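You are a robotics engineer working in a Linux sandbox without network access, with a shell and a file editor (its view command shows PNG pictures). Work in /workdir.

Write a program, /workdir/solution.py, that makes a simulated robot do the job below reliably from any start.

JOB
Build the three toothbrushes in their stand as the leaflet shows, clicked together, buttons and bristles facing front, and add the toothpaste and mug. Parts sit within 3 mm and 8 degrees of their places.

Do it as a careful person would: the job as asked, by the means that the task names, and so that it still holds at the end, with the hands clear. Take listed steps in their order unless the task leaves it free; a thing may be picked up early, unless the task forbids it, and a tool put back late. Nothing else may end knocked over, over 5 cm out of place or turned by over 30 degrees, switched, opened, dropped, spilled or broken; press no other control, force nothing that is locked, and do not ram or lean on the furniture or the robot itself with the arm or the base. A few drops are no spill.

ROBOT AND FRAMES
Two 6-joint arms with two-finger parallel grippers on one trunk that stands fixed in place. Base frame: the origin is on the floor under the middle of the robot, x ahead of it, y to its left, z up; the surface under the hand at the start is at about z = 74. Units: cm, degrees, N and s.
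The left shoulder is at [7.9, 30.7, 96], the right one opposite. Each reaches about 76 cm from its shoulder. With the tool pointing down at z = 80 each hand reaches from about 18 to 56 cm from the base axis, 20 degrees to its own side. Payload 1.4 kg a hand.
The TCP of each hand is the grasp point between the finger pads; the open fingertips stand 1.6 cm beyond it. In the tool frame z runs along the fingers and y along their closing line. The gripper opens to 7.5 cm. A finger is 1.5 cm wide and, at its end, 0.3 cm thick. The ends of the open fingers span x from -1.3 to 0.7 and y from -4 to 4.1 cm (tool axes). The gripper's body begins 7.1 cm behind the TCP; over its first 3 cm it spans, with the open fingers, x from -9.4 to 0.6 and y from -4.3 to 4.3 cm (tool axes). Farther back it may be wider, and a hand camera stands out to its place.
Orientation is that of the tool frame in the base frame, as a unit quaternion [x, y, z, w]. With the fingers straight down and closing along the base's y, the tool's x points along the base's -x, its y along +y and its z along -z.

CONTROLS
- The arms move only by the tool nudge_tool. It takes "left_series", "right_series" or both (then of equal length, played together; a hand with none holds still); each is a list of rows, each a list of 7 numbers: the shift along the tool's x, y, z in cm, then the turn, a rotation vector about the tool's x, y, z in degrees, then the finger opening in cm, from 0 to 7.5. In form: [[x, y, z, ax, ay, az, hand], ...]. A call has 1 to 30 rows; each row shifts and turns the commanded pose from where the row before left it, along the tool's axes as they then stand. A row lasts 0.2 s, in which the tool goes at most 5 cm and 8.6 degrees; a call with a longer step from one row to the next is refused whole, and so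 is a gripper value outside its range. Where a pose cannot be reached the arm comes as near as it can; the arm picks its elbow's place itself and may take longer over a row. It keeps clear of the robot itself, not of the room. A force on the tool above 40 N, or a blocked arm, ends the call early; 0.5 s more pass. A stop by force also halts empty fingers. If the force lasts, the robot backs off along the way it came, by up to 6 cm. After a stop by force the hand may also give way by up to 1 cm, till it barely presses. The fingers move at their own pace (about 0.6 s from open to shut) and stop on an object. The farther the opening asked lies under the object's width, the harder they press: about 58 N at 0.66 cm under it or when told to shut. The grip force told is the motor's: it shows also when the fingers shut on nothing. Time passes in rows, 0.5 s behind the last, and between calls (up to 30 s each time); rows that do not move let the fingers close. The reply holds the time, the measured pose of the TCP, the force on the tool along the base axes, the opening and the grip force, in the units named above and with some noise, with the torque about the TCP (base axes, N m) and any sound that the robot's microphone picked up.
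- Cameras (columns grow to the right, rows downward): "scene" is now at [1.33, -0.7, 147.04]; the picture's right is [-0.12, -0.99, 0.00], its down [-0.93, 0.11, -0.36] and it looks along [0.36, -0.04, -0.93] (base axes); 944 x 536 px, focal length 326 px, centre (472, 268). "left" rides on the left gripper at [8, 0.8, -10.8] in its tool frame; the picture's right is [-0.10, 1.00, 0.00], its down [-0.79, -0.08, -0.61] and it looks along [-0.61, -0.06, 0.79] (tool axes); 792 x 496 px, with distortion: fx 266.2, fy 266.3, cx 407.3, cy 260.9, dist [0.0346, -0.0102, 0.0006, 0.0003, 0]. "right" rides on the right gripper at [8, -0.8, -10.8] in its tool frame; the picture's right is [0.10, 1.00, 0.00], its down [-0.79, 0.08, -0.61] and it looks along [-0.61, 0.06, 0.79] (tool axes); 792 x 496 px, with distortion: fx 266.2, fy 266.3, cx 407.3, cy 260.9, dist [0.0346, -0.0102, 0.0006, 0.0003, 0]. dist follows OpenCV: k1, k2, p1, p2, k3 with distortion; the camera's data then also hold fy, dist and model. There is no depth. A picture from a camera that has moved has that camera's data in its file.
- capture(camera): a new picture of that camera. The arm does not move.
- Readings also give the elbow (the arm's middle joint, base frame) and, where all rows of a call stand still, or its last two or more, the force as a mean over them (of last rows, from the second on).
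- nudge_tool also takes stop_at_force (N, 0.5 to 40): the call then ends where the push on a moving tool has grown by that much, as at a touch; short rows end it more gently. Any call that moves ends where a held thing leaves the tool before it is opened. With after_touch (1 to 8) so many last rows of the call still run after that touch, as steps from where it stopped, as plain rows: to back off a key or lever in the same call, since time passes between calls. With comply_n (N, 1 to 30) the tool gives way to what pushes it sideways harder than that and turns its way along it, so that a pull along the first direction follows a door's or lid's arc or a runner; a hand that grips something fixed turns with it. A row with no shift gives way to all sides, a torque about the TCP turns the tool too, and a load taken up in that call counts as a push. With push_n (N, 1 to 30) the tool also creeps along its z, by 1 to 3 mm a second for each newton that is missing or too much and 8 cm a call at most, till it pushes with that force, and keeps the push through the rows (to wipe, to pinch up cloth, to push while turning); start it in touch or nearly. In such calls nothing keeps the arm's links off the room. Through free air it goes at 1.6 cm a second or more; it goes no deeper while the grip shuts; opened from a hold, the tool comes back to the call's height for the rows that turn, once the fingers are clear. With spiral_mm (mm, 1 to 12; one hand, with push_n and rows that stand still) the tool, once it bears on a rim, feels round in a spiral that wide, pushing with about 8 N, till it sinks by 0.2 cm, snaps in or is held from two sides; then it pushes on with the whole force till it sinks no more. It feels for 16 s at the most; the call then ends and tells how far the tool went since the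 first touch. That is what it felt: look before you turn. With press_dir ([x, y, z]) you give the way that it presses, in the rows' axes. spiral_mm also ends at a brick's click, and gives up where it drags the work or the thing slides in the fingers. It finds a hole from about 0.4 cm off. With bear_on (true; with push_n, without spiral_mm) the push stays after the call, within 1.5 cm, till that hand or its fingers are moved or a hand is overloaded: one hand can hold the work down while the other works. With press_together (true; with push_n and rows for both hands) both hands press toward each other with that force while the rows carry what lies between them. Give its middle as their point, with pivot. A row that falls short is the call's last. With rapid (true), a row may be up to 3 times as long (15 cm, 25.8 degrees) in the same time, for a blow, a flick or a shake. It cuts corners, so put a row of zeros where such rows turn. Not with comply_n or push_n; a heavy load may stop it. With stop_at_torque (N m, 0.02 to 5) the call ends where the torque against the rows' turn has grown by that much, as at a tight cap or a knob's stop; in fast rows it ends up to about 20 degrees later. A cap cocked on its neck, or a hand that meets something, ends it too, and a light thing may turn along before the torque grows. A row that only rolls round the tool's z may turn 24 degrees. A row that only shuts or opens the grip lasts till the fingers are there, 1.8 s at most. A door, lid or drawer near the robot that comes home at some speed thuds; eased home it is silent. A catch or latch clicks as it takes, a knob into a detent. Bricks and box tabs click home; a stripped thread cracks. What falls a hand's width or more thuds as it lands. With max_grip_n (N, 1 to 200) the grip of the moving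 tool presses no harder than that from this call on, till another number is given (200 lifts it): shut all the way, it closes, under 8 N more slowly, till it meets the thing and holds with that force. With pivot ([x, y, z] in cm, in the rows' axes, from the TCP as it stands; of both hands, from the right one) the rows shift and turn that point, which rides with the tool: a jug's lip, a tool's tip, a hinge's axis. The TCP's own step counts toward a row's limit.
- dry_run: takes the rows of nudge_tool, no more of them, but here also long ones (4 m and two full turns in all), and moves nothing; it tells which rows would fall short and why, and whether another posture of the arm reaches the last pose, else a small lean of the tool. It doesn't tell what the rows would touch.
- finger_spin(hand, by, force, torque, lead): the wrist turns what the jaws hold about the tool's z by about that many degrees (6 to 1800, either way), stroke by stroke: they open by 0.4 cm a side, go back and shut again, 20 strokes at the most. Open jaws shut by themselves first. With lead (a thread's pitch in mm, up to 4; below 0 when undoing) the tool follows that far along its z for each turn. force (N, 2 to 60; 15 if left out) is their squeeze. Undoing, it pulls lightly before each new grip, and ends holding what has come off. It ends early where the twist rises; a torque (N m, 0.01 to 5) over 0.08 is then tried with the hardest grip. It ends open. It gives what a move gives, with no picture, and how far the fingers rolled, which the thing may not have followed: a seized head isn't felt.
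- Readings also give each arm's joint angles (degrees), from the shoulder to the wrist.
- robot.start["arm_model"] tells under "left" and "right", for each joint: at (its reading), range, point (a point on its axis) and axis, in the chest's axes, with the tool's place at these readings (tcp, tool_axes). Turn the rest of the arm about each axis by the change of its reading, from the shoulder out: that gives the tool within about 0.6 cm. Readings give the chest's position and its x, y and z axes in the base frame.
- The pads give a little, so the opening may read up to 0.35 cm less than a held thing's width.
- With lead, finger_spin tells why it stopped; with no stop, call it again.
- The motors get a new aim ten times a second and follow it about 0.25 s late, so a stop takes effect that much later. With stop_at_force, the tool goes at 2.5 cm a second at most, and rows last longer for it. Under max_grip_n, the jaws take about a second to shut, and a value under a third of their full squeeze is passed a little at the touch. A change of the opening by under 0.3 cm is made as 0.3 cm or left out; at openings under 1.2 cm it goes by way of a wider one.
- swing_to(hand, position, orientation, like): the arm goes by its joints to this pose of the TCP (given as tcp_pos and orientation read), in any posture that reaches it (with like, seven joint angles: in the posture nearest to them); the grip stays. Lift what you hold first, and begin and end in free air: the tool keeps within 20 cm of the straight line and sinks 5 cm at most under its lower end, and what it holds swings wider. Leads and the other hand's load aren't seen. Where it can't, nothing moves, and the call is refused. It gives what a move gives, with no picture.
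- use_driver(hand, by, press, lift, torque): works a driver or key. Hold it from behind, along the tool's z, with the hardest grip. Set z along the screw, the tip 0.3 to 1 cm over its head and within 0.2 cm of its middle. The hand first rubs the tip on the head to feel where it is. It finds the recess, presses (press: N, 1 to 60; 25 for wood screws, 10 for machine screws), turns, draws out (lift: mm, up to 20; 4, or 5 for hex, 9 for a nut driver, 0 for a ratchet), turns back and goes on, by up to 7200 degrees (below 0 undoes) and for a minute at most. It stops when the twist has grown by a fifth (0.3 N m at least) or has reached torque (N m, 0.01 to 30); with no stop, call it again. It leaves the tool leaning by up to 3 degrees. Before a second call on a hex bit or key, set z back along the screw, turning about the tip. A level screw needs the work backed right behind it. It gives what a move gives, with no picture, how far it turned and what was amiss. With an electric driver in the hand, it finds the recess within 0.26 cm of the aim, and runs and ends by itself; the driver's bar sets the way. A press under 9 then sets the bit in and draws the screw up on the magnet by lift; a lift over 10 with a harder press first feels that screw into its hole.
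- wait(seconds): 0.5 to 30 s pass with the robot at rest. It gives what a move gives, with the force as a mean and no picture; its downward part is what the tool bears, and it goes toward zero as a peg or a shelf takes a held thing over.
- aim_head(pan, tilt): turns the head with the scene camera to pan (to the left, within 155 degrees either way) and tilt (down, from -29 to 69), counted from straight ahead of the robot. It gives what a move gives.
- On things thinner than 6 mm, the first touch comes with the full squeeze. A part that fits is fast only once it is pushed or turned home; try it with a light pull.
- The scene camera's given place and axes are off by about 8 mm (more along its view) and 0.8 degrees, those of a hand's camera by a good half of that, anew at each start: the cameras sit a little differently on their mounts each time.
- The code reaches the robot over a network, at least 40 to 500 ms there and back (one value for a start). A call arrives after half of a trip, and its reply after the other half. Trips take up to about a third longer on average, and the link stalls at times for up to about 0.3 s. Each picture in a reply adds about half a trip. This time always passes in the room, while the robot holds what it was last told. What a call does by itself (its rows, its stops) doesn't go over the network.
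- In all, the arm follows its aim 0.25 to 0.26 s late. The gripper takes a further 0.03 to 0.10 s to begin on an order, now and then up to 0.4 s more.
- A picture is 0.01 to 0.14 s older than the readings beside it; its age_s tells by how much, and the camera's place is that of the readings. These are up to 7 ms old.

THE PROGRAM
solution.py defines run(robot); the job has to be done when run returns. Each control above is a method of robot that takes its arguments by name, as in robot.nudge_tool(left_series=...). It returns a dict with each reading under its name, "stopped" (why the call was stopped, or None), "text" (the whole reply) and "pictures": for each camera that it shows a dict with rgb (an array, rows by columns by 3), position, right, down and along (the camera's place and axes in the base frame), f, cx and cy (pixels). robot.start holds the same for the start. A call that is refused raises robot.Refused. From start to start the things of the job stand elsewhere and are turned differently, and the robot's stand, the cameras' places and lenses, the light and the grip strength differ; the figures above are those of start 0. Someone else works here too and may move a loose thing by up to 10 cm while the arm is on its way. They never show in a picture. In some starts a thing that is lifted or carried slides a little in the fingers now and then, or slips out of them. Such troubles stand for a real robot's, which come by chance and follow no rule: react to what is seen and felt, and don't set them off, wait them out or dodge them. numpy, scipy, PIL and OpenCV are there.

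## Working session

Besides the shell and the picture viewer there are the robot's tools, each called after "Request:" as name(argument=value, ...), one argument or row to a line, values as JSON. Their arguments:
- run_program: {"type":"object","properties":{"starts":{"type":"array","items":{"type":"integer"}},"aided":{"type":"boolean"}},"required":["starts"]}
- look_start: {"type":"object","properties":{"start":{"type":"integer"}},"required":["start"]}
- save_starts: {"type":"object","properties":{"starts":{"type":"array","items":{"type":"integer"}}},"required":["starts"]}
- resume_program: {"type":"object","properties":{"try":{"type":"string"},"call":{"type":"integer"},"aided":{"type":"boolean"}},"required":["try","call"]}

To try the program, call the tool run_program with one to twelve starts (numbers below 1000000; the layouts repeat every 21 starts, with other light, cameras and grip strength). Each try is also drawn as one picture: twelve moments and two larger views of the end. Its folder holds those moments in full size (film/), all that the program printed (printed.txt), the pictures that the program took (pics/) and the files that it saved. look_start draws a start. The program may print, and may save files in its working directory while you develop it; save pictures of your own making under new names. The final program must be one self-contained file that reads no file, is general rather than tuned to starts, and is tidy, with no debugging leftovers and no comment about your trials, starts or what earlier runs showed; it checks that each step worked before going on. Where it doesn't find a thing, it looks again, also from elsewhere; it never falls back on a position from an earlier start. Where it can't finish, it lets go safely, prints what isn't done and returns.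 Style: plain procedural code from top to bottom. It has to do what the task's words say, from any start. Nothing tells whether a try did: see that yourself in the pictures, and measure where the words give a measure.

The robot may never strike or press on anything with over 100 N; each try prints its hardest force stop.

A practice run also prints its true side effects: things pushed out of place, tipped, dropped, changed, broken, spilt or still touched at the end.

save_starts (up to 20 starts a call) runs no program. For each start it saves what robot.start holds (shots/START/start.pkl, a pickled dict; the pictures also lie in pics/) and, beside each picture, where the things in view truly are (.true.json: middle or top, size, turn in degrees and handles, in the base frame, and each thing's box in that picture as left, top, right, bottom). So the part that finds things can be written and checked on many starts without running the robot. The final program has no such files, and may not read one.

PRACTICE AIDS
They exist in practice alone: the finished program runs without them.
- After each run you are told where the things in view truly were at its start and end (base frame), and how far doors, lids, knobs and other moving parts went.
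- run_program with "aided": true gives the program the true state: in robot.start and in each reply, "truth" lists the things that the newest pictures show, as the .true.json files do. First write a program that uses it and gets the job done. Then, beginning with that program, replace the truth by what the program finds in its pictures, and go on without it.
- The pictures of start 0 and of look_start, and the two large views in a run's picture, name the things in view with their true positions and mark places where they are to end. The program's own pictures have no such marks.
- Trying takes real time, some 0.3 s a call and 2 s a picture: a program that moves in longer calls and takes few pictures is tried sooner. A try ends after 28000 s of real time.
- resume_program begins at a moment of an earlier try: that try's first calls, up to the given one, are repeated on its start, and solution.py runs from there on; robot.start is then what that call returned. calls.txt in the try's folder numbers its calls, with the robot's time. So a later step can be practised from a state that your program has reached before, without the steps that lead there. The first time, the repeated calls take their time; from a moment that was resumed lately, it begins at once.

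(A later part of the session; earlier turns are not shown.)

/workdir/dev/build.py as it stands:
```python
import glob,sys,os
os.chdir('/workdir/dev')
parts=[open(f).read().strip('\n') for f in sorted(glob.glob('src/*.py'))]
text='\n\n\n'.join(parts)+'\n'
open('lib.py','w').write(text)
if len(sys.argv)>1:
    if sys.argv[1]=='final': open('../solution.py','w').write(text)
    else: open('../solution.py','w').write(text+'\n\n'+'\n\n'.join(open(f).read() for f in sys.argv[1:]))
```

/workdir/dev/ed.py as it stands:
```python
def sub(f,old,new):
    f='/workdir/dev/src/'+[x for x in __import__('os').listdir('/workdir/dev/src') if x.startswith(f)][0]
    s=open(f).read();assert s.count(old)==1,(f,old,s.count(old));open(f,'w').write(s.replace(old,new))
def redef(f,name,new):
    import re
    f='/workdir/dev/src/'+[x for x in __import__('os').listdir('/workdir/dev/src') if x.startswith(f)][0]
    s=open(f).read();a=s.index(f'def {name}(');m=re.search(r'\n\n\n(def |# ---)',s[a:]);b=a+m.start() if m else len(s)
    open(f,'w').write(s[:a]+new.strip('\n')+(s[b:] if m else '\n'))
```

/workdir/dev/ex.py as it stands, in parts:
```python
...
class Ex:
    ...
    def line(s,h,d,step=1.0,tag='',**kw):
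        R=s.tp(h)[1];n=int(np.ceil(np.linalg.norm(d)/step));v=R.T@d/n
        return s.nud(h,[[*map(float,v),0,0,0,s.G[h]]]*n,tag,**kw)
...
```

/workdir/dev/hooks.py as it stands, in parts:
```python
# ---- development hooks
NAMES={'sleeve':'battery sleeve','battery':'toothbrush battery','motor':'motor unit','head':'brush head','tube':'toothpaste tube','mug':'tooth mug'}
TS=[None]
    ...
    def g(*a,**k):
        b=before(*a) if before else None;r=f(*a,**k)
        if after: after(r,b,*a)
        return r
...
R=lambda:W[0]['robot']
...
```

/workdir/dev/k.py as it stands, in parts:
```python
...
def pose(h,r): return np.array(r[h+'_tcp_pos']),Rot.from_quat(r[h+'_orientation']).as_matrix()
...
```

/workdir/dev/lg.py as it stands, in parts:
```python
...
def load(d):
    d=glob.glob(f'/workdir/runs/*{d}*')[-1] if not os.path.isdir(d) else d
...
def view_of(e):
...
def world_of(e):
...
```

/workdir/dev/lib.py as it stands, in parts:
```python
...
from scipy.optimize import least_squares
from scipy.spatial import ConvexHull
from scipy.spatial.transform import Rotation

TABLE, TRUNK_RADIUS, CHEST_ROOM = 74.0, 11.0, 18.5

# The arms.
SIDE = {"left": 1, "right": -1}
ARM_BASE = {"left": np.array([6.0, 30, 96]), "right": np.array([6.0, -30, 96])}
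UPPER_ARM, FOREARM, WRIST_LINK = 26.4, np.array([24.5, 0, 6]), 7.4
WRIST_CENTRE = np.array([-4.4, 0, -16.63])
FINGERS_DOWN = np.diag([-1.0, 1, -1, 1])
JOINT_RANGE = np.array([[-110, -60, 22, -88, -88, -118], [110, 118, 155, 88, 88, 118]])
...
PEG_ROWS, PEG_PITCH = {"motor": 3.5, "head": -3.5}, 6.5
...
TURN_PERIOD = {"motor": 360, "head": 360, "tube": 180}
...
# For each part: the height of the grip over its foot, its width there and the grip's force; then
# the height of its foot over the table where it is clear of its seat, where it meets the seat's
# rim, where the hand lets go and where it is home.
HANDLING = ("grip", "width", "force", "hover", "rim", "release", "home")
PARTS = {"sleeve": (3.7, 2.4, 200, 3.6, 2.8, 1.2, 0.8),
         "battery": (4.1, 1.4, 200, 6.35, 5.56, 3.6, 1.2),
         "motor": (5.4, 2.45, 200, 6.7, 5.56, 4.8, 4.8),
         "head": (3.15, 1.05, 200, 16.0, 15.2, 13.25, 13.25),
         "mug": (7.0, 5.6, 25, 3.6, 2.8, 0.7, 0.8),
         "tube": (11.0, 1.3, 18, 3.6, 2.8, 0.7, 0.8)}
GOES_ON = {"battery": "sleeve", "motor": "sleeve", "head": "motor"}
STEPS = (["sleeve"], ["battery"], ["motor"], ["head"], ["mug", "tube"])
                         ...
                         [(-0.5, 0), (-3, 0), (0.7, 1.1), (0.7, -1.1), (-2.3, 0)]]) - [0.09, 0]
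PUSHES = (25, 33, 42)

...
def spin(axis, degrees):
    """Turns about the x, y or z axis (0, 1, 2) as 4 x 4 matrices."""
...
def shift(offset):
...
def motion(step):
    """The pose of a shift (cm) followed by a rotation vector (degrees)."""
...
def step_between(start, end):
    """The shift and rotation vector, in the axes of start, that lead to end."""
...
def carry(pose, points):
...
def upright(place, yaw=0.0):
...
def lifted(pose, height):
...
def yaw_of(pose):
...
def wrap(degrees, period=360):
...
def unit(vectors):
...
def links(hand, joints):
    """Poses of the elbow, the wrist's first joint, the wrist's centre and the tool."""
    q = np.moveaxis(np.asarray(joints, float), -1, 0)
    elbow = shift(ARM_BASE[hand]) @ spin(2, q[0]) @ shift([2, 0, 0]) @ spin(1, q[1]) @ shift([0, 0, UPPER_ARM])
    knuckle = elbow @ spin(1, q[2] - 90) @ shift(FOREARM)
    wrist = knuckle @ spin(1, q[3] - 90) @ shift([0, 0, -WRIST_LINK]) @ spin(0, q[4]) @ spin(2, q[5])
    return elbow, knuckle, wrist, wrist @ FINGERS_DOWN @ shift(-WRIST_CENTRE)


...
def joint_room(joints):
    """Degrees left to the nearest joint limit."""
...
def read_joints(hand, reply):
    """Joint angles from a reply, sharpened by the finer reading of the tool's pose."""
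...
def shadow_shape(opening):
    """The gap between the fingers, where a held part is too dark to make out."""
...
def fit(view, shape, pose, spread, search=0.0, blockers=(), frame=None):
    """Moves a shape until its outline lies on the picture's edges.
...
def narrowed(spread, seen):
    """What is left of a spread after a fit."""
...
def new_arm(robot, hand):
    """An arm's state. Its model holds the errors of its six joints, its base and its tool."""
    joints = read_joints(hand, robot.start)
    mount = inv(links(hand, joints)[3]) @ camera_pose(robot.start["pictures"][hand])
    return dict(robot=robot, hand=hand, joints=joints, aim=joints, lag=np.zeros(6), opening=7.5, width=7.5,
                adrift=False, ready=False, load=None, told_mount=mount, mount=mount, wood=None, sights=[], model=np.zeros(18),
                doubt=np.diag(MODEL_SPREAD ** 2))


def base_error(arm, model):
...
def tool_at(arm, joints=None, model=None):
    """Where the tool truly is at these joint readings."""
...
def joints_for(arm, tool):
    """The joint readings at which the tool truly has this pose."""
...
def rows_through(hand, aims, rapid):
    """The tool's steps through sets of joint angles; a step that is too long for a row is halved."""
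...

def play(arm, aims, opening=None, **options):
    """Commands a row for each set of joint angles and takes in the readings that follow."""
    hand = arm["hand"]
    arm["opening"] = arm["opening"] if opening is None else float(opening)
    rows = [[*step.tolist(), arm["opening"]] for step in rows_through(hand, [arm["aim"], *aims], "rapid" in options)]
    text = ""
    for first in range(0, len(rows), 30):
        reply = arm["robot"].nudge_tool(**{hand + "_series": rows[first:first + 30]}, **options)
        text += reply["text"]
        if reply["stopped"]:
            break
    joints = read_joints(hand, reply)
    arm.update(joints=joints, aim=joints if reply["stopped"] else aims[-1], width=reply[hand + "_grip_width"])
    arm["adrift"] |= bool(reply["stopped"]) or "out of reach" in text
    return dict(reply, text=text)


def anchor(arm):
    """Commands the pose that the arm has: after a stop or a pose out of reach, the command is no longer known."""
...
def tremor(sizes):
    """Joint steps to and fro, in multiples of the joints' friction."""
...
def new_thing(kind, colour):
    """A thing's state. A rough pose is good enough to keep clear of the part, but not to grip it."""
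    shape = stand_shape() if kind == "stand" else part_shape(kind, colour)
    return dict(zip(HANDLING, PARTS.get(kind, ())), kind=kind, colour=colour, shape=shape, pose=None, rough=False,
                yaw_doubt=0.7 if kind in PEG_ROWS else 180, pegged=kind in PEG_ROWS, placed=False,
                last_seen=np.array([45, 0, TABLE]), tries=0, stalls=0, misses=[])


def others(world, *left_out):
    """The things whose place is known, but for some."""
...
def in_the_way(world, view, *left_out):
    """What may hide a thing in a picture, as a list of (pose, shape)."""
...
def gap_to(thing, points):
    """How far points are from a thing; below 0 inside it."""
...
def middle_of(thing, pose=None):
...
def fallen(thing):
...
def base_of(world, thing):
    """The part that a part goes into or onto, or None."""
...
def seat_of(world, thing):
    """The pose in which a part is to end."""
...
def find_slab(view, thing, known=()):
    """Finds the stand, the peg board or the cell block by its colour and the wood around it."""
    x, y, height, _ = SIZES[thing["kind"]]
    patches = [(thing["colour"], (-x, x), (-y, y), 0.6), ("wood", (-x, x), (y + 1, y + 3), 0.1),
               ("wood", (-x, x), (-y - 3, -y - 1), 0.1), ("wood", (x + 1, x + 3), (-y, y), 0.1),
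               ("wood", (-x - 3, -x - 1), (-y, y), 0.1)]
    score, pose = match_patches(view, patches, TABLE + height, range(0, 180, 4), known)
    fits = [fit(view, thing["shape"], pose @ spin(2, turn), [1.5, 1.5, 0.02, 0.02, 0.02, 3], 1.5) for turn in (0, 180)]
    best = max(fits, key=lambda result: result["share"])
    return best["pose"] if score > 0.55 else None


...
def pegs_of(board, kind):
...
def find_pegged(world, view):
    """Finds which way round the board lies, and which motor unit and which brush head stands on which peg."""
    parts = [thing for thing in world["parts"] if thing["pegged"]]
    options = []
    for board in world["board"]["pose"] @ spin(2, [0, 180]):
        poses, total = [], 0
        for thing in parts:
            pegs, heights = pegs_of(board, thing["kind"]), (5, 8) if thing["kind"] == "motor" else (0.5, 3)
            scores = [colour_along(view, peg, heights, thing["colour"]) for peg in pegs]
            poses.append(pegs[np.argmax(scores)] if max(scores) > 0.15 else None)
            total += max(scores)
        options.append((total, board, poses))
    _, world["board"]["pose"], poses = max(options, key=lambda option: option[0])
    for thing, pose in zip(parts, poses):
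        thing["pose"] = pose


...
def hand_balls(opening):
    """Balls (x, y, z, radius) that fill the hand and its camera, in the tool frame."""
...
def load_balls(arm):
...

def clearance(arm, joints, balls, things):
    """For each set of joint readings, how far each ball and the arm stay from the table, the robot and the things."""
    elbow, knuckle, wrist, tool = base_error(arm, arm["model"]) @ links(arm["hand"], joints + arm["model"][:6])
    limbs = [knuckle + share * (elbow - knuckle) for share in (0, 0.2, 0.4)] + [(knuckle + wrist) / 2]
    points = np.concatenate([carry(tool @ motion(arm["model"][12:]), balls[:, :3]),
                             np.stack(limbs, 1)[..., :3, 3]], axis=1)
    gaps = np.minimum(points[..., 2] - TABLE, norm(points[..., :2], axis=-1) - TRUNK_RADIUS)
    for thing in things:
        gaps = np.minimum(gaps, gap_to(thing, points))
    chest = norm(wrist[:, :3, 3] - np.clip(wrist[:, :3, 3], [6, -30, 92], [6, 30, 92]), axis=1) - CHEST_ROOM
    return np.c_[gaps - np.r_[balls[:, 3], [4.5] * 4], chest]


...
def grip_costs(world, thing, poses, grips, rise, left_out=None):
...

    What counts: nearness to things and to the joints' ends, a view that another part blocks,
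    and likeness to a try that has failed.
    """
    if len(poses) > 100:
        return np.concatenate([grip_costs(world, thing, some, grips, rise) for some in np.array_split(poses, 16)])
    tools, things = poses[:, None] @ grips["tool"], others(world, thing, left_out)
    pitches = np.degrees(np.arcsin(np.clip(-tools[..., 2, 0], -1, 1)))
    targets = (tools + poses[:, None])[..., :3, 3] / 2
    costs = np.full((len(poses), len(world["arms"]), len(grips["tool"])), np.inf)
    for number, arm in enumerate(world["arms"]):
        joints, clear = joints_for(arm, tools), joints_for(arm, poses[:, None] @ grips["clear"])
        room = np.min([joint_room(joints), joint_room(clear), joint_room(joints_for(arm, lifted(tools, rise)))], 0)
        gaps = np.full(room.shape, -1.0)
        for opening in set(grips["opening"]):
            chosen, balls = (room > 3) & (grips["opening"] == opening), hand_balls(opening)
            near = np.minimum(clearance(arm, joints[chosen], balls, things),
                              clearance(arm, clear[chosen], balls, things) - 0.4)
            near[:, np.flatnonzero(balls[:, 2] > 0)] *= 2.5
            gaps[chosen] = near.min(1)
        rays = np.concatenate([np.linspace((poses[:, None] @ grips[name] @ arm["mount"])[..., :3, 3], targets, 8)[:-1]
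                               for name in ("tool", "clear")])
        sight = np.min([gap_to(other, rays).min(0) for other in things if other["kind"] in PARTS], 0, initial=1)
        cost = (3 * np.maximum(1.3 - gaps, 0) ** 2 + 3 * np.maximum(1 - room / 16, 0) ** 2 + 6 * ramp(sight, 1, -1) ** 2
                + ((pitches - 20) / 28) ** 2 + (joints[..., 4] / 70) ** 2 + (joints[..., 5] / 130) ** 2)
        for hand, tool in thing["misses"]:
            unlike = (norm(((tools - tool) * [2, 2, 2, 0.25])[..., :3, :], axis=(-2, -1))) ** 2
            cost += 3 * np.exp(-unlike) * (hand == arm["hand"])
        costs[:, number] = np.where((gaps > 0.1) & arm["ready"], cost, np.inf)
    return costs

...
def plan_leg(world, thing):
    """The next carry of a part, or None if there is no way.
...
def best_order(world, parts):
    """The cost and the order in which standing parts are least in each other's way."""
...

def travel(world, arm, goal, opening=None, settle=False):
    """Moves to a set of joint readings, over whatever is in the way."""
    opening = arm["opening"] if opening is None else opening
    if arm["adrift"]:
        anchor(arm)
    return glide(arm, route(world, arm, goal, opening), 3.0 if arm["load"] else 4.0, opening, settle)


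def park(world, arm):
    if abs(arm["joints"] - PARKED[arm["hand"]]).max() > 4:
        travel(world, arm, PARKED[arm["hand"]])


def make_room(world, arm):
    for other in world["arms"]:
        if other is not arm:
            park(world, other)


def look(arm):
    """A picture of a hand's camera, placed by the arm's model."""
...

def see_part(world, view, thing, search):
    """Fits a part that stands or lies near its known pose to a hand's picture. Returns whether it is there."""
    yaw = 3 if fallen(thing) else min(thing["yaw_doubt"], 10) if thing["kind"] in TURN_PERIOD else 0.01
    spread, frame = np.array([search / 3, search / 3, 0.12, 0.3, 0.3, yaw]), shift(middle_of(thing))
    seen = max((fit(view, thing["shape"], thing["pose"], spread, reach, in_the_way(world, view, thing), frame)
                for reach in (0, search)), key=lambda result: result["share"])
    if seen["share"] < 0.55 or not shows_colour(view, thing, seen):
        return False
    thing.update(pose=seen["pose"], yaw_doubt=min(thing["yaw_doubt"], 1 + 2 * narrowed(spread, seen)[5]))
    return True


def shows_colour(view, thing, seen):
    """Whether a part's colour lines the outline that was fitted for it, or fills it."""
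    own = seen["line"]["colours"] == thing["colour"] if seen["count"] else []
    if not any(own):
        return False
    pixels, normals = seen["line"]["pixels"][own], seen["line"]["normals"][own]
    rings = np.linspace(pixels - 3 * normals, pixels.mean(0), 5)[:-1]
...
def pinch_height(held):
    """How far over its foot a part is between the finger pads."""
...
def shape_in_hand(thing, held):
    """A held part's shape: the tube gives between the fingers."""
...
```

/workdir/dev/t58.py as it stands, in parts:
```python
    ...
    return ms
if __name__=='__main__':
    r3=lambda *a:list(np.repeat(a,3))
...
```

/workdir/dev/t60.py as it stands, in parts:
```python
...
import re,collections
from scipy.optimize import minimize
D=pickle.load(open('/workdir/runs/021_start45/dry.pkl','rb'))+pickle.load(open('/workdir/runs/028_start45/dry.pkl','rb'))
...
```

```bash
cd /workdir/dev; cat > e8.py <<'E'
from ed import *
sub('00','from scipy.spatial import ConvexHull','from scipy.sparse.csgraph import dijkstra\nfrom scipy.spatial import ConvexHull')
sub('00','TABLE, TRUNK_RADIUS, CHEST_ROOM = 74.0, 11.0, 18.5\n','''TABLE = 74.0

# The robot's body: the trunk's radius and two corners of the shelf that carries the arms.
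TRUNK_RADIUS, SHELF = 11.0, np.array([[-50, -42.3, 0], [17.6, 42.3, 85.4]])
''')
sub('00','UPPER_ARM, FOREARM, WRIST_LINK = 26.4, np.array([24.5, 0, 6]), 7.4','UPPER_ARM, UPPER_ARM_RADIUS, FOREARM, WRIST_LINK = 26.4, 6.5, np.array([24.5, 0, 6]), 7.4')
sub('10','''    """Poses of the elbow, the wrist's first joint, the wrist's centre and the tool."""''','''    """Poses of the elbow, the wrist's first joint, the wrist's link at its centre and the tool."""''')
sub('10',''' @ shift([0, 0, -WRIST_LINK]) @ spin(0, q[4]) @ spin(2, q[5])
    return elbow, knuckle, wrist, wrist @ FINGERS_DOWN @ shift(-WRIST_CENTRE)''',''' @ shift([0, 0, -WRIST_LINK])
    return elbow, knuckle, wrist, wrist @ spin(0, q[4]) @ spin(2, q[5]) @ FINGERS_DOWN @ shift(-WRIST_CENTRE)''')
redef('60','clearance','''
def body_gap(arm, elbow, points):
    """How far points of a hand are from the shelf and from their own upper arm."""
    shoulder = ARM_BASE[arm["hand"]]
    along = unit(elbow[:, None, :3, 3] - shoulder)
    nearest = shoulder + along * np.clip(((points - shoulder) * along).sum(-1, keepdims=True), 0, UPPER_ARM)
    return np.minimum(norm(points - np.clip(points, *SHELF), axis=-1), norm(points - nearest, axis=-1) - UPPER_ARM_RADIUS)


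def clearance(arm, joints, balls, things):
    """For each set of joint readings, how far each ball and the arm stay from the table, the robot and the things."""
    elbow, knuckle, wrist, tool = base_error(arm, arm["model"]) @ links(arm["hand"], joints + arm["model"][:6])
    limbs = [knuckle + share * (elbow - knuckle) for share in (0, 0.2, 0.4)] + [(knuckle + wrist) / 2]
    hand = carry(tool @ motion(arm["model"][12:]), balls[:, :3])
    points = np.concatenate([hand, np.stack(limbs, 1)[..., :3, 3], carry(wrist, [[4, 0, 0], [7.2, 0, 0]])], axis=1)
    gaps = np.minimum(points[..., 2] - TABLE, norm(points[..., :2], axis=-1) - TRUNK_RADIUS)
    gaps[:, :len(balls)] = np.minimum(gaps[:, :len(balls)], body_gap(arm, elbow, hand))
    for thing in things:
        gaps = np.minimum(gaps, gap_to(thing, points))
    return gaps - np.r_[balls[:, 3], [4.5] * 4, [3.2] * 2]


def least_gap(world, arm, joints, opening):
    """For each set of joint readings, how near the arm, its hand and its load come to anything."""
    balls, things = hand_balls(max(opening, arm["width"])), others(world)
    if arm["load"]:
        balls, things = np.r_[balls, load_balls(arm)], others(world, arm["load"][0])
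    return clearance(arm, joints, balls, things).min(1)
''')
redef('60','raised','''
def way_points(arm, goal):
    """Joint readings that a way may pass through: over and beside its start, its middle and its goal."""
    anchors = np.linspace(arm["joints"], goal, 3)
    sideways = [(0, 0), *((5 * x, 5 * y) for x in (-1, 0, 1) for y in (-1, 0, 1) if x or y), (-12, 0), (0, 12), (0, -12)]
    offsets = [(*side, height) for side in sideways for height in (0, 3, 7, 12, 19)]
    beside = joints_for(arm, shift(offsets)[:, None] @ tool_at(arm, anchors))
    raised = anchors + np.outer((8, 16, 28, 44), [0, -1, 0, 1, 0, 0])[:, None]
    return np.r_[beside[joint_room(beside) > 3], np.clip(raised, JOINT_RANGE[0] + 3, JOINT_RANGE[1] - 3).reshape(-1, 6)]
''')
redef('60','route','''
def danger(gaps, wanted):
    """What each cm of a way costs on top of its length, where it leaves less room than is wanted."""
    return 5 * np.maximum(1 - gaps / wanted, 0) ** 2 + 40 * np.maximum(0.8 - gaps, 0) ** 2


def route(world, arm, goal, opening, wanted):
    """A short way to a set of joint readings that keeps clear of everything and carries a load low.

    Returns joint readings along it and the gap at each. The legs between way points are first
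    only estimated, and measured when they come to lie on the best way.
    """
    nodes = np.r_[[arm["joints"], goal], way_points(arm, goal)]
    gaps = least_gap(world, arm, nodes, opening)
    kept = (gaps > min(gaps[:2].min(), 1.5)) | (np.arange(len(nodes)) < 2)
    nodes, risks = nodes[kept], danger(gaps[kept], wanted)
    marks = carry(tool_at(arm, nodes), [[0, 0, 0], WRIST_CENTRE, arm["mount"][:3, 3]])
    lengths = norm(marks[:, None] - marks, axis=-1).max(-1)
    heights = (marks[:, 0, 2] - TABLE) * bool(arm["load"]) / 50
    plain = 4 + lengths * (1 + heights[:, None] + heights)
    costs, legs = 1.15 * plain + 1.5 * (risks[:, None] + risks), {}
    while True:
        before, way = dijkstra(costs, indices=1, return_predecessors=True)[1], [0]
        while way[-1] != 1:
            way.append(before[way[-1]])
        unmeasured = [leg for leg in zip(way, way[1:]) if leg not in legs]
        if not unmeasured:
            return [np.concatenate(pieces) for pieces in zip(*(legs[leg] for leg in zip(way, way[1:])))]
        for start, end in unmeasured:
            joints = np.linspace(nodes[start], nodes[end], 3 + int(lengths[start, end] / 1.2))
            gaps = least_gap(world, arm, joints, opening)
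            legs[start, end] = joints, gaps
            costs[end, start] = plain[start, end] + lengths[start, end] * danger(gaps, wanted).mean()
''')
redef('40','play','''
def play(arm, aims, opening=None, **options):
    """Commands a row for each set of joint angles and takes in the readings that follow."""
    hand = arm["hand"]
    arm["opening"] = arm["opening"] if opening is None else float(opening)
    rows = [[*step.tolist(), arm["opening"]] for step in rows_through(hand, [arm["aim"], *aims], "rapid" in options)]
    for first in range(0, len(rows), 30):
        reply = arm["robot"].nudge_tool(**{hand + "_series": rows[first:first + 30]}, **options)
        arm.update(joints=read_joints(hand, reply), aim=aims[-1], width=reply[hand + "_grip_width"])
        arm["clicked"] |= "snap" in reply["text"]
        if reply["stopped"] or "out of reach" in reply["text"]:
            arm.update(aim=arm["joints"] + (0 if reply["stopped"] else arm["lag"]), adrift=True)
            return False
    return True
''')
sub('40','''    """Commands a row for each set of joint angles and takes in the readings that follow."""''','''    """Commands a row for each set of joint angles and takes in the readings. Returns whether all rows ran."""''')
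sub('40','adrift=False, ready=False, load=None, told_mount=mount, mount=mount, wood=None, sights=[], model=np.zeros(18),\n                doubt','adrift=False, clicked=False, ready=False, load=None, told_mount=mount, mount=mount, wood=None,\n                sights=[], model=np.zeros(18), doubt')
redef('40','fill_in','''
def fill_in(hand, corners, strides):
    """Joint angles along straight lines through the corners, starting and stopping gently.

    The strides (cm a row) hold for all lines or are given line by line.
    """
    fine = np.concatenate([*np.linspace(corners[:-1], corners[1:], 20, endpoint=False, axis=1), corners[-1:]])
    poses = links(hand, fine)[3]
    turns = Rotation.from_matrix(np.swapaxes(poses[:-1, :3, :3], 1, 2) @ poses[1:, :3, :3]).magnitude()
    lengths = np.maximum(norm(np.diff(poses[:, :3, 3], axis=0), axis=1), np.degrees(turns) / 1.7)
    marks = np.r_[0, np.cumsum(lengths / np.repeat(np.broadcast_to(strides, len(corners) - 1), 20) + 1e-9)]
    count = int(marks[-1]) + 4
    paces = np.minimum(np.minimum(np.arange(count) + 0.7, np.arange(count)[::-1] + 0.5), 2.5)
    stops = marks[-1] * np.cumsum(paces) / paces.sum()
    return np.stack([np.interp(stops, marks, column) for column in fine.T], -1)
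''')
redef('40','glide','''
def glide(arm, corners, strides=4.0, opening=None, settle=False):
    """Moves through joint readings. Returns whether it got to the last.

    Settling shakes the joints' friction out at the end, and so shows how far they lag behind the command.
    """
    aims = fill_in(arm["hand"], np.array([arm["aim"], *(np.array(corners) + arm["lag"])]), strides)
    far = abs(corners[-1] - arm["joints"]).max() > 12
    if settle:
        aims = np.r_[aims, aims[-1] + tremor(np.linspace(3, 0, 9))]
    arrived = play(arm, aims, opening)
    if settle and arrived:
        arm["lag"] = arm["lag"] + (1 if far else 0.5) * (arm["aim"] - arm["joints"] - arm["lag"])
    return arrived
''')
redef('70','travel','''
def travel(world, arm, goal, opening=None, settle=False):
    """Moves to a set of joint readings, around whatever is in the way. Returns whether it got there.

    The arm slows down near things, and settles before it enters a narrow place. After a stop it
    tries a way with more room.
    """
    opening = arm["opening"] if opening is None else opening
    for wanted in (3.5, 6, 9):
        if arm["adrift"]:
            anchor(arm)
        way, gaps = route(world, arm, goal, opening, wanted)
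        strides = np.clip(minimum_filter1d(gaps, 5), 1, 3 if arm["load"] else 4)
        halt = np.flatnonzero(gaps > 2.5).max(initial=0) * (gaps[-1] < 1.5)
        if halt and not glide(arm, way[:halt], strides[:halt], opening, True):
            continue
        if glide(arm, way[halt:], strides[halt:], opening, settle):
            return True
    return False
''')
sub('00','from scipy.optimize','from scipy.ndimage import minimum_filter1d\nfrom scipy.optimize')
E
python3 e8.py; python3 build.py; cat > t63.py <<'E'
from lg import *
import time
# replay the travels of logged runs with the new planner
out=[]
for d in sorted(glob.glob('/workdir/runs/026_*')):
    L=load(d)
    for a,b in zip(L,L[1:]):
        if a['hand']!=b['hand'] or norm(tool_at(a['arm'])[:3,3]-tool_at(b['arm'])[:3,3])<9 or a['where']=='calibrate': continue
        w=world_of(b);ld=b['load'];arm=dict(a['arm'],load=ld and (w['things'][b['extra']['cur']],ld[2]),width=b['arm']['width']);w['arms']=[arm]
        if bool(a['load'])!=bool(ld): continue
        t=time.time();way,g=route(w,arm,b['arm']['joints'],b['arm']['opening'],3.5);t=time.time()-t
        P=tool_at(arm,way)[:,:3,3];inner=g[3:-3].min()
        out.append((t,g[0],g[-1],g.min()-min(g[0],g[-1]),norm(np.diff(P,axis=0),axis=1).sum()-norm(P[0]-P[-1]),P[:,2].max()-max(P[0,2],P[-1,2]),bool(ld)))
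        if t>1.5 or g.min()<0.3: print(d[-7:],a['n'],b['n'],ld and ld[0],np.round(out[-1],1))
out=np.array(out);print(len(out));print(np.percentile(out,[0,10,50,90,100],axis=0))
E
python3 t63.py
```

```text
start75 108 112 sleeve [ 0.   2.2 -1.8  0.   2.9  0.   1. ]
start75 112 114 sleeve [ 0.1 -1.8 -0.6  0.   6.2  0.1  1. ]
start75 114 121 sleeve [ 0.6 -0.4 -2.3  0.   7.8  6.9  1. ]
start75 121 123 sleeve [ 0.3 -2.3  1.1  0.   3.9  5.2  1. ]
start77 305 309 mug [ 0.6  1.3  0.1  0.  10.6 11.4  1. ]
start77 365 368 tube [0.  0.1 1.1 0.  1.4 2.7 1. ]
start77 387 393 None [ 0.  -1.4  4.8  0.   1.8  0.   0. ]
start77 409 414 tube [ 0.2 -1.  -0.2  0.  12.4  7.   1. ]
start78 247 250 head [0.1 0.3 1.7 0.  4.1 1.9 1. ]
start78 287 290 head [0.  0.2 1.6 0.  1.1 0.  1. ]
start78 367 373 head [0.  0.3 1.8 0.  3.3 0.  1. ]
start79 412 430 tube [ 0.  -0.1  1.1  0.   1.8  3.   1. ]
start80 95 99 sleeve [0.  0.  2.  0.  0.7 0.8 1. ]
start81 346 364 tube [ 0.  -0.4  1.   0.   4.4  3.   1. ]
211
[[ 0.01 -2.3  -2.3  -1.65  0.01  0.    0.  ]
 [ 0.01  0.47  0.81 -0.24  0.4   0.    0.  ]
 [ 0.04  1.65  1.58  0.    2.28  0.45  1.  ]
 [ 0.36  3.3   1.9   0.    8.55  6.27  1.  ]
 [ 0.91  7.01  5.25  0.   17.92 11.39  1.  ]]
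```

```bash
cd /workdir/dev; python3 -c "
import json
d=json.load(open('/workdir/shots/3/pics/000_scene.true.json')) if __import__('os').path.exists('/workdir/shots/3/pics/000_scene.true.json') else None
print(str(d)[:900])"; ls ../shots/3 ../shots/3/pics; grep -l "plan_leg" t*.py; cat t47.py | head -30
```

```text
{'time_s': 0.0, 'things': [{'name': 'toothbrush stand', 'centre': [46.8, -2.4, 75.4], 'size': [34.0, 8.5, 2.8], 'yaw': -83.0, 'tilt': 0, 'foot_top_z': [74.0, 76.8], 'box': [378, 254, 538, 321]}, {'name': 'battery sleeve', 'centre': [61.3, 13.0, 76.4], 'size': [2.4, 2.4, 4.8], 'yaw': 161.0, 'tilt': 0, 'foot_top_z': [74.0, 78.8]}, {'name': 'toothbrush battery', 'centre': [25.5, 11.6, 76.5], 'size': [1.4, 1.4, 5.0], 'yaw': -44.0, 'tilt': 0, 'foot_top_z': [74.0, 79.0], 'box': [387, 380, 399, 395]}, {'name': 'battery sleeve', 'centre': [49.6, 40.8, 76.4], 'size': [2.4, 2.4, 4.8], 'yaw': 60.0, 'tilt': 0, 'foot_top_z': [74.0, 78.8], 'box': [249, 282, 269, 302]}, {'name': 'toothbrush battery', 'centre': [31.3, 24.9, 76.5], 'size': [1.4, 1.4, 5.0], 'yaw': 168.0, 'tilt': 0, 'foot_top_z': [74.0, 79.0], 'box': [316, 357, 331, 373]}, {'name': 'battery sleeve', 'centre': [56.8, 28.7, 76.4], 'size': [2
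../shots/3:
pics
start.pkl

../shots/3/pics:
000_left.json
000_left.png
000_left.true.json
000_right.json
000_right.png
000_right.true.json
000_scene.json
000_scene.png
000_scene.true.json
t20.py
t20b.py
t20c.py
t49.py
from lg import *
ims=[]
for d in ('022_start53','022_start55','022_start56'):
    L=load(d)
    for kind in ('battery','motor'):
        es=[e for e in L if e['where']=='line_up' and e['load'][0]==kind]
        for e in es[0:6:2]:
            v=view_of(e);S=e['things'][0][2]
            x=[f for f in e['fits'] if f['by']=='see_seat'][-1]
            p=project(v,carry(x['prior'],[[0,0,4.8]]))[0]
            ims.append(draw(v,[dict(line=dict(pixels=np.array([p-60,p+60])),found=[1,1])],0,250,kind))
sheet(ims,6)
```

```bash
cd /workdir/dev; cat t49.py
```

```text
# plan timing for fallen parts, offline
from lg import *
L=load('022_start53');e=L[-1];w=world_of(e)
w['arms']=[dict([x for x in L if x['hand']==h][-1]['arm'],ready=True,load=None) for h in SIDE]
w['board']['pose']=w['board']['pose'] if norm(min(pegs_of(w['board']['pose'],'head'),key=lambda p:norm((p-w['parts'][11]['pose'])[:3,3]))[:3,3]-w['parts'][11]['pose'][:3,3])<1 else w['board']['pose']@spin(2,180)
w['parts'][8]['pose']=None
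for i in (0,3,6,9,12,13):
    t=w['parts'][i];old=t['pose']
    for h in (0,60,120,180,240,300):
        t['pose']=lying(t,np.array([34,-15,74.]),h)@spin(2,33*(t['kind']!='tube'));t0=time.time()
        l=plan_leg(w,t)
        if l is None: print(t['kind'],h,None);continue
        P=t['pose']@l['tool']
        print(t['kind'],h,l['arm']['hand'],f"cost {l['cost']:.1f} rel {tilt_of(l['tool']@FINGERS_DOWN):.0f} level {l['tool'][2,3]:.1f} pitch {np.degrees(np.arcsin(-P[2,0])):.0f} tcpz {P[2,3]-74:.2f} goal",l['goal'][:2,3],round(tilt_of(l['goal'])),f"{time.time()-t0:.1f}s")
    t['pose']=old
```

```bash
cd /workdir/dev; cat > t64.py <<'E'
from lg import *
import json,time
NAMES={'sleeve':'battery sleeve','battery':'toothbrush battery','motor':'motor unit','head':'brush head','tube':'toothpaste tube','mug':'tooth mug'}
L0=load('026_start74')
def wt(n):
    T=[]
    for c in ('scene','left','right'):
        for t in json.load(open(f'/workdir/shots/{n}/pics/000_{c}.true.json'))['things']:
            if not any(u['name']==t['name'] and norm(np.subtract(u['centre'],t['centre']))<1 for u in T): T.append(t)
    w=world_of(L0[-1]);w['arms']=[dict([x for x in L0 if x['hand']==h][-1]['arm'],ready=True,load=None,model=np.zeros(18)) for h in SIDE]
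    w['block']['pose']=None
    for k,name in (('stand','toothbrush stand'),('board','peg board')):
        t=[t for t in T if t['name']==name];w[k]['pose']=upright([*t[0]['centre'][:2],74],t[0]['yaw']) if t else None
    w['leaflet']['pose']=None
    for kind in NAMES:
        c=[t for t in T if t['name']==NAMES[kind]]
        for i,p in enumerate(p for p in w['parts'] if p['kind']==kind):
            p.update(placed=False,rough=False,pose=upright([*c[i]['centre'][:2],c[i]['foot_top_z'][0]],c[i]['yaw']) if i<len(c) else None,pegged=kind in PEG_ROWS,yaw_doubt=1)
    if w['board']['pose'] is not None:
        m=[p for p in w['parts'] if p['kind']=='motor' and p['pose'] is not None]
        if m and min(norm((q-m[0]['pose'])[:2,3]) for q in pegs_of(w['board']['pose'],'motor'))>1: w['board']['pose']=w['board']['pose']@spin(2,180)
    return w
def gap(w,t,l,pose):
    a=l['arm'];return clearance(a,joints_for(a,(pose@l['tool'])[None]),hand_balls(l['opening']),others(w,t,base_of(w,t))).min()
if __name__=='__main__':
  for n in range(21):
    w=wt(n);s=f"{n:2d} {yaw_of(w['stand']['pose']):4.0f}";t0=time.time();worst=0;relays=0
    for kinds in STEPS:
        due=[p for p in w['parts'] if p['kind'] in kinds and p['pose'] is not None]
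        while due:
            t=best_order(w,due)[1][0];due=[p for p in due if p is not t]
            for i in range(4):
                l=plan_leg(w,t)
                if l is None: s+=f" {t['kind']}:NONE";break
                if l['to_seat']: break
                t['pose']=l['goal'];relays+=1
            if l and l['to_seat']:
                G=seat_of(w,t)@l['goal'];P=G@l['tool']
                if t['kind'] in('mug','tube') or l['cost']>7: s+=f" | {t['kind']} {l['arm']['hand'][0]} c{l['cost']:.1f} p{np.degrees(np.arcsin(-P[2,0])):.0f} h{wrap(yaw_of(P@FINGERS_DOWN)-yaw_of(w['stand']['pose'])):.0f} g{gap(w,t,l,lifted(G,t['release']-t['home'])):.1f}"
            t.update(pose=seat_of(w,t),placed=True)
        for p in w['parts']:
            if p['kind'] in kinds: p.update(pose=seat_of(w,p),placed=True)
    print(s,'relays',relays,flush=True)
E
time python3 t64.py
```

```text
 0 -151 | mug l c0.3 p30 h90 g3.3 | tube l c6.1 p50 h90 g0.8 relays 2
 1 -103 | mug l c0.5 p30 h60 g3.3 | tube l c5.8 p50 h90 g0.8 relays 2
 2 -102 | mug r c0.7 p37 h120 g3.4 | tube r c5.3 p54 h90 g1.1 relays 2
 3  -83 | mug l c0.7 p37 h30 g3.4 | tube r c1.1 p30 h-180 g2.0 relays 1
 4   90 | mug l c0.0 p20 h-120 g3.3 | tube l c0.9 p30 h-180 g2.0 relays 3
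 5  -88 | mug l c0.7 p37 h45 g3.4 | tube r c1.0 p30 h-180 g2.0 relays 1
 6   61 | mug l c3.0 p54 h-90 g4.2 | tube l c5.7 p54 h-90 g1.1 relays 3
 7 -169 | mug l c0.0 p20 h105 g3.3 | tube l c0.9 p30 h-180 g2.0 relays 3
 8  -88 | mug l c0.7 p30 h60 g3.3 | tube l c6.5 p50 h90 g0.8 relays 2
 9 -130 | mug l c0.0 p20 h75 g3.3 | tube l c5.6 p50 h90 g0.8 relays 3
10  -90 | mug l c0.8 p37 h45 g3.4 | tube r c1.2 p30 h-180 g2.0 relays 2
11  102 | mug l c0.0 p20 h-120 g3.3 | tube l c0.6 p30 h-180 g2.0 relays 4
12  -97 | tube l c6.1 p50 h90 g0.8 | mug l c0.1 p20 h30 g1.3 relays 3
13  180 | mug l c0.0 p20 h120 g3.1 | tube l c0.6 p30 h-180 g2.0 relays 1
14  -65 | mug l c0.3 p30 h30 g3.3 | tube l c6.2 p50 h90 g0.8 relays 0
15  -90 | tube r c0.6 p30 h-180 g2.0 | mug l c0.1 p20 h30 g1.3 relays 3
16  -87 | tube r c0.6 p30 h-180 g2.0 | mug l c0.0 p20 h30 g1.3 relays 2
Still running in the background as job /tmp/bash_jobs.1000/1107e14932de (pid 8022).
```

```bash
cd /workdir/dev; kill -- -$(cat /tmp/bash_jobs.1000/1107e14932de/pid) 2>/dev/null; cat > e9.py <<'E'
from ed import *
# table of handling
sub('00','''the height of its foot over the table where it is clear of its seat, where it meets the seat's
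# rim, where the hand lets go and where it is home.
HANDLING = ("grip", "width", "force", "hover", "rim", "release", "home")
PARTS = {"sleeve": (3.7, 2.4, 200, 3.6, 2.8, 1.2, 0.8),
         "battery": (4.1, 1.4, 200, 6.35, 5.56, 3.6, 1.2),
         "motor": (5.4, 2.45, 200, 6.7, 5.56, 4.8, 4.8),
         "head": (3.15, 1.05, 200, 16.0, 15.2, 13.25, 13.25),
         "mug": (7.0, 5.6, 25, 3.6, 2.8, 0.7, 0.8),
         "tube": (11.0, 1.3, 18, 3.6, 2.8, 0.7, 0.8)}''','''the height of its foot over the table where it is clear of its seat, where it meets the seat's
# rim, where it has surely entered, where the hand lets go and where it is home.
HANDLING = ("grip", "width", "force", "hover", "rim", "entered", "release", "home")
PARTS = {"sleeve": (3.7, 2.4, 200, 3.6, 2.8, 2.5, 1.2, 0.8),
         "battery": (4.1, 1.4, 200, 6.35, 5.56, 5.2, 3.6, 1.2),
         "motor": (5.4, 2.45, 200, 6.7, 5.56, 5.28, 4.8, 4.8),
         "head": (3.15, 1.05, 200, 16.0, 15.2, 14.9, 13.25, 13.25),
         "mug": (7.0, 5.6, 25, 3.6, 2.8, 2.3, 0.7, 0.8),
         "tube": (11.0, 1.3, 18, 3.6, 2.8, 2.1, 0.7, 0.8)}''')
sub('00','PUSHES = (25, 33, 42)','PUSHES = (25, 33, 42, 50)')
sub('50','pegged=kind in PEG_ROWS, placed=False,','pegged=kind in PEG_ROWS, placed=False, clicked=False,')
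# line of sight
sub('61','''    targets = (tools + poses[:, None])[..., :3, 3] / 2
''','''    feet, middles = poses[:, None, :3, 3] + [0, 0, 1], (tools + poses[:, None])[..., :3, 3] / 2
''')
sub('61','''        rays = np.concatenate([np.linspace((poses[:, None] @ grips[name] @ arm["mount"])[..., :3, 3], targets, 8)[:-1]
                               for name in ("tool", "clear")])
''','''        near, far = ((poses[:, None] @ grips[name] @ arm["mount"])[..., :3, 3] for name in ("tool", "clear"))
        rays = np.concatenate([np.linspace(eye, target, 7)[1:-1] for eye, target in ((near, middles), (near, feet), (far, middles))])
''')
sub('61','''            near = np.minimum(clearance(arm, joints[chosen], balls, things),
                              clearance(arm, clear[chosen], balls, things) - 0.4)
            near[:, np.flatnonzero(balls[:, 2] > 0)] *= 2.5
            gaps[chosen] = near.min(1)''','''            each = np.minimum(clearance(arm, joints[chosen], balls, things),
                              clearance(arm, clear[chosen], balls, things) - 0.4)
            each[:, np.flatnonzero(balls[:, 2] > 0)] *= 2.5
            gaps[chosen] = each.min(1)''')
redef('75','see_part','''
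def see_part(world, view, thing, search):
    """Fits a part that stands or lies near its known pose to a hand's picture. Returns whether it is there.

    Its size in the picture tells little about its distance, so a fit that leaves its height counts less.
    """
    yaw = 3 if fallen(thing) else min(thing["yaw_doubt"], 10) if thing["kind"] in TURN_PERIOD else 0.01
    blockers, best = in_the_way(world, view, thing), dict(share=0.55)
    for reach, height in ((0, 0.12), (search, 0.12), (search, 0.02)):
        spread = np.array([search / 3, search / 3, height, 0.3, 0.3, yaw])
        seen = fit(view, thing["shape"], thing["pose"], spread, reach, blockers, shift(middle_of(thing)))
        seen["share"] -= max(abs((seen["pose"] - thing["pose"])[2, 3]) - 0.3, 0)
        if seen["share"] > best["share"] and shows_colour(view, thing, seen):
            best = dict(seen, doubt=1 + 2 * narrowed(spread, seen)[5])
    if "pose" in best:
        thing.update(pose=best["pose"], yaw_doubt=min(thing["yaw_doubt"], best["doubt"]))
    return "pose" in best
''')
E
python3 e9.py; python3 build.py; cat > t65.py <<'E'
from lg import *
# see_load hypotheses on logged pictures: what do the alternatives score, and how firmly?
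for d in sorted(glob.glob('/workdir/runs/02[26]_*')):
    L=load(d)
    for e in L:
        F=[f for f in e['fits'] if f['by']=='see_load']
        if len(F)<2 or 'start75' in d: continue
        w=world_of(e);t=w['things'][e['extra']['cur']] if 'cur' in e['extra'] else None
        if t is None: continue
        v=view_of(e);held=e['load'][2];arm=e['arm']
        blockers=[*in_the_way(w,v,t),(v['tool'],shadow_shape(arm['width']))]
        pose,shape,yaw=v['tool']@held,shape_in_hand(t,held),1 if t['kind'] in('motor','tube') else .01
        frame=pose@shift([0,0,pinch_height(held)])@spin(2,yaw_of(inv(held)@spin(2,90))-90)
        b=fit(v,shape,pose,[0.05,0.15,0.06,2,0.4,yaw],0.6,blockers,frame)
        sp=np.array([0.15,0.15,0.35,3,3,2*yaw]);R=[]
        for g in [(0,0,-x,0,0,0) for x in (0,.7,1.4,2.1)]+[(0,0,0,a,0,0) for a in(-24,-16,-8,8,16,24)]:
            s=fit(v,shape,frame@motion(g)@inv(frame)@pose,sp,1.0,blockers,frame@motion(g))
            if s['count']: R.append((s['share']-.1-.02*abs(g[2])-.002*abs(g[3]),s,g))
        if not R: continue
        sc,s,g=max(R,key=lambda r:r[0])
        if sc>b['share']: print(d[-7:],e['n'],t['kind'],f"{b['share']:.2f} {b['count']} -> {s['share']:.2f} {s['count']}",g[2:4],step_between(frame,s['pose']@inv(pose)@frame)[:5].round(1),narrowed(sp,s)[[2,3]].round(2),flush=True)
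E
time python3 t65.py
```

```text
start77 118 battery 0.79 49 -> 0.90 54 (0, 0) [-0.   0.   0.  -0.2  3.8] [0.1  0.22]
start78 157 battery 0.84 50 -> 0.96 55 (0, 0) [ 0.1 -0.  -0.1  0.7  0.2] [0.1  0.27]
start78 270 head 0.83 32 -> 0.96 37 (0, 8) [-0.  -0.   0.1  0.3  1.6] [0.12 0.4 ]
start78 309 head 0.86 29 -> 1.00 34 (0, 8) [-0.  -0.   0.   0.4  0.6] [0.12 0.43]
start78 423 head 0.62 35 -> 0.78 34 (0, -8) [ 0.2  0.   0.5 -1.3 -5.2] [0.1  0.43]
start78 427 head 0.60 33 -> 0.79 34 (0, 8) [ 0.1 -0.   0.6  0.4 -0.8] [0.11 0.48]
start78 543 tube 0.41 31 -> 0.62 59 (0, 0) [-0.   0.   0.2 -1.4  8.2] [0.15 0.18]
start79 430 tube 0.45 98 -> 0.75 150 (0, 0) [-0.2 -0.   0.2  1.3  9.7] [0.1  0.11]
start80 477 tube 0.70 125 -> 0.82 132 (-0.7, 0) [ 0.1 -0.  -0.2 -0.1 -2.3] [0.07 0.08]
start81 154 battery 0.82 37 -> 0.93 40 (0, 0) [ 0.   0.  -0.1 -0.2  0.4] [0.14 0.3 ]
start81 328 tube 0.50 94 -> 0.81 125 (-1.4, 0) [-0.2 -0.1  0.1  0.7 10. ] [0.08 0.1 ]
real	0m51.449s
user	0m51.503s
sys	0m0.096s
```

```bash
cd /workdir/dev; sed -i 's/(0,0,0,a,0,0)/(0,0,0,0,a,0)/; s/abs(g\[3\])/abs(g[4])/; s/g\[2:4\]/g[2:5:2]/; s/\[\[2,3\]\]/[[2,4]]/' t65.py; python3 t65.py; for r in "77 118" "79 430" "81 328" "80 477" "78 543" "78 423"; do set -- $r; grep "load $2" ../runs/026_start$1/notes.txt | cut -c1-170; done; grep -h "load" ../runs/022_start53/notes.txt | awk '{print $2,$4,$5,$6,$7,$8,$9,$10,$11,$12,$13}' | awk '$3<0.85' | head
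```

```text
start74 398 tube 0.52 99 -> 0.86 136 (0, -8) [-0.1  0.  -0.2 -0.2 -1.6] [0.11 0.72]
start76 165 battery 0.74 34 -> 0.91 36 (0, 24) [ 0.5 -0.1  0.6  2.4 17.3] [0.1  2.19]
start77 118 battery 0.79 49 -> 0.90 54 (0, 0) [-0.   0.   0.  -0.2  3.8] [0.1  0.66]
start78 157 battery 0.84 50 -> 0.96 55 (0, 0) [ 0.1 -0.  -0.1  0.7  0.2] [0.1  0.63]
start78 309 head 0.86 29 -> 0.96 34 (0, 0) [-0.  -0.   0.   0.3  0.6] [0.13 2.12]
start78 354 head 0.60 15 -> 0.81 28 (0, 16) [ 0.3  0.1  1.  -3.4 22.5] [0.07 2.14]
start78 423 head 0.62 35 -> 0.77 35 (0, -16) [ -0.1   0.    0.5  -1.7 -20.1] [0.06 2.16]
start78 503 tube 0.45 28 -> 0.74 33 (0, -8) [ 0.1  0.   0.8 -0.3 -7.3] [0.23 0.72]
start78 543 tube 0.41 31 -> 0.70 60 (0, 16) [ 0.2  0.   0.8 -1.2 17.4] [0.1  0.63]
start79 395 tube 0.48 91 -> 0.74 131 (0, 16) [-0.1 -0.1  0.1  2.3 15.1] [0.05 0.75]
start79 397 tube 0.54 93 -> 0.81 115 (0, 8) [-0.2 -0.1  0.1  0.5 12. ] [0.08 0.91]
start79 410 tube 0.69 107 -> 0.86 124 (0, 16) [-0.  -0.1  0.   0.5 11.6] [0.06 0.75]
start79 430 tube 0.45 98 -> 0.94 171 (0, 16) [ 0.1 -0.1  0.3  1.2 15.3] [0.05 0.38]
start80 477 tube 0.70 125 -> 0.82 132 (-0.7, 0) [ 0.1 -0.  -0.2 -0.1 -2.3] [0.07 0.45]
start81 154 battery 0.82 37 -> 0.93 40 (0, 0) [ 0.   0.  -0.1 -0.2  0.4] [0.14 0.51]
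start81 326 tube 0.40 85 -> 0.81 135 (0, 16) [ 0.  -0.1  0.3  2.5 16.1] [0.03 0.71]
start81 328 tube 0.50 94 -> 0.94 123 (0, 24) [ 0.1 -0.1  0.2  0.2 17.5] [0.04 0.74]
  load 118 w 1.24 0.79 0.90 0.90 0.69 0.57 foot [-0.29 -0.01  0.04] rot [-0.2   3.8   0.01] |true [ 0.03 -0.19 -0.01] z81.3 t4
  load 430 w 1.12 0.45 0.75 0.50 0.52 0.37 foot [-2.08  0.25  0.38] rot [ 1.42  9.72 -1.11] |true [0.06 0.02 0.29] z76.2 t20 y0
  load 328 w 1.12 0.50 0.77 0.67 0.84 0.47 foot [-2.01  0.13  0.3 ] rot [ 0.92  9.02 -0.73] |true [-0.09 -0.    0.27] z77.8 t20 y-2
  load 477 w 4.28 0.70 0.73 0.80 0.44 0.45 foot [ 0.17 -0.03  0.01] rot [-0.05 -0.68  0.01] |true [ 0.93  0.13 -0.33] z76.4 t1 y-2
  load 543 w 1.3 0.41 0.62 0.60 0.65 0.51 foot [-0.91 -0.29 -0.7 ] rot [-1.54  4.43  9.57] |true [-0.26  0.76  1.72] z78.1 t27 y-12
  load 423 w 0.96 0.62 0.56 0.71 0.59 0.46 foot [-0.01  0.01 -0.03] rot [ 0.04  0.01 -0.65] |true [-0.44 -0.04  0.07] z78.1 t84 y158
233 2.2 0.58 0.84 foot [-0.35 0.04 -1.25] rot [ 0.46
237 2.19 0.75 0.74 foot [-0.01 0.01 -0.03] rot [ 0.31
239 2.19 0.62 0.82 foot [-0.57 -0.02 1.42] rot [-1.81 5.11
251 2.14 0.66 0.61 foot [-0.08 -0.03 -0.07] rot [-0.85 0.29
253 2.14 0.55 0.81 foot [-0.35 0.05 -1.59] rot [2.2 3.72
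```

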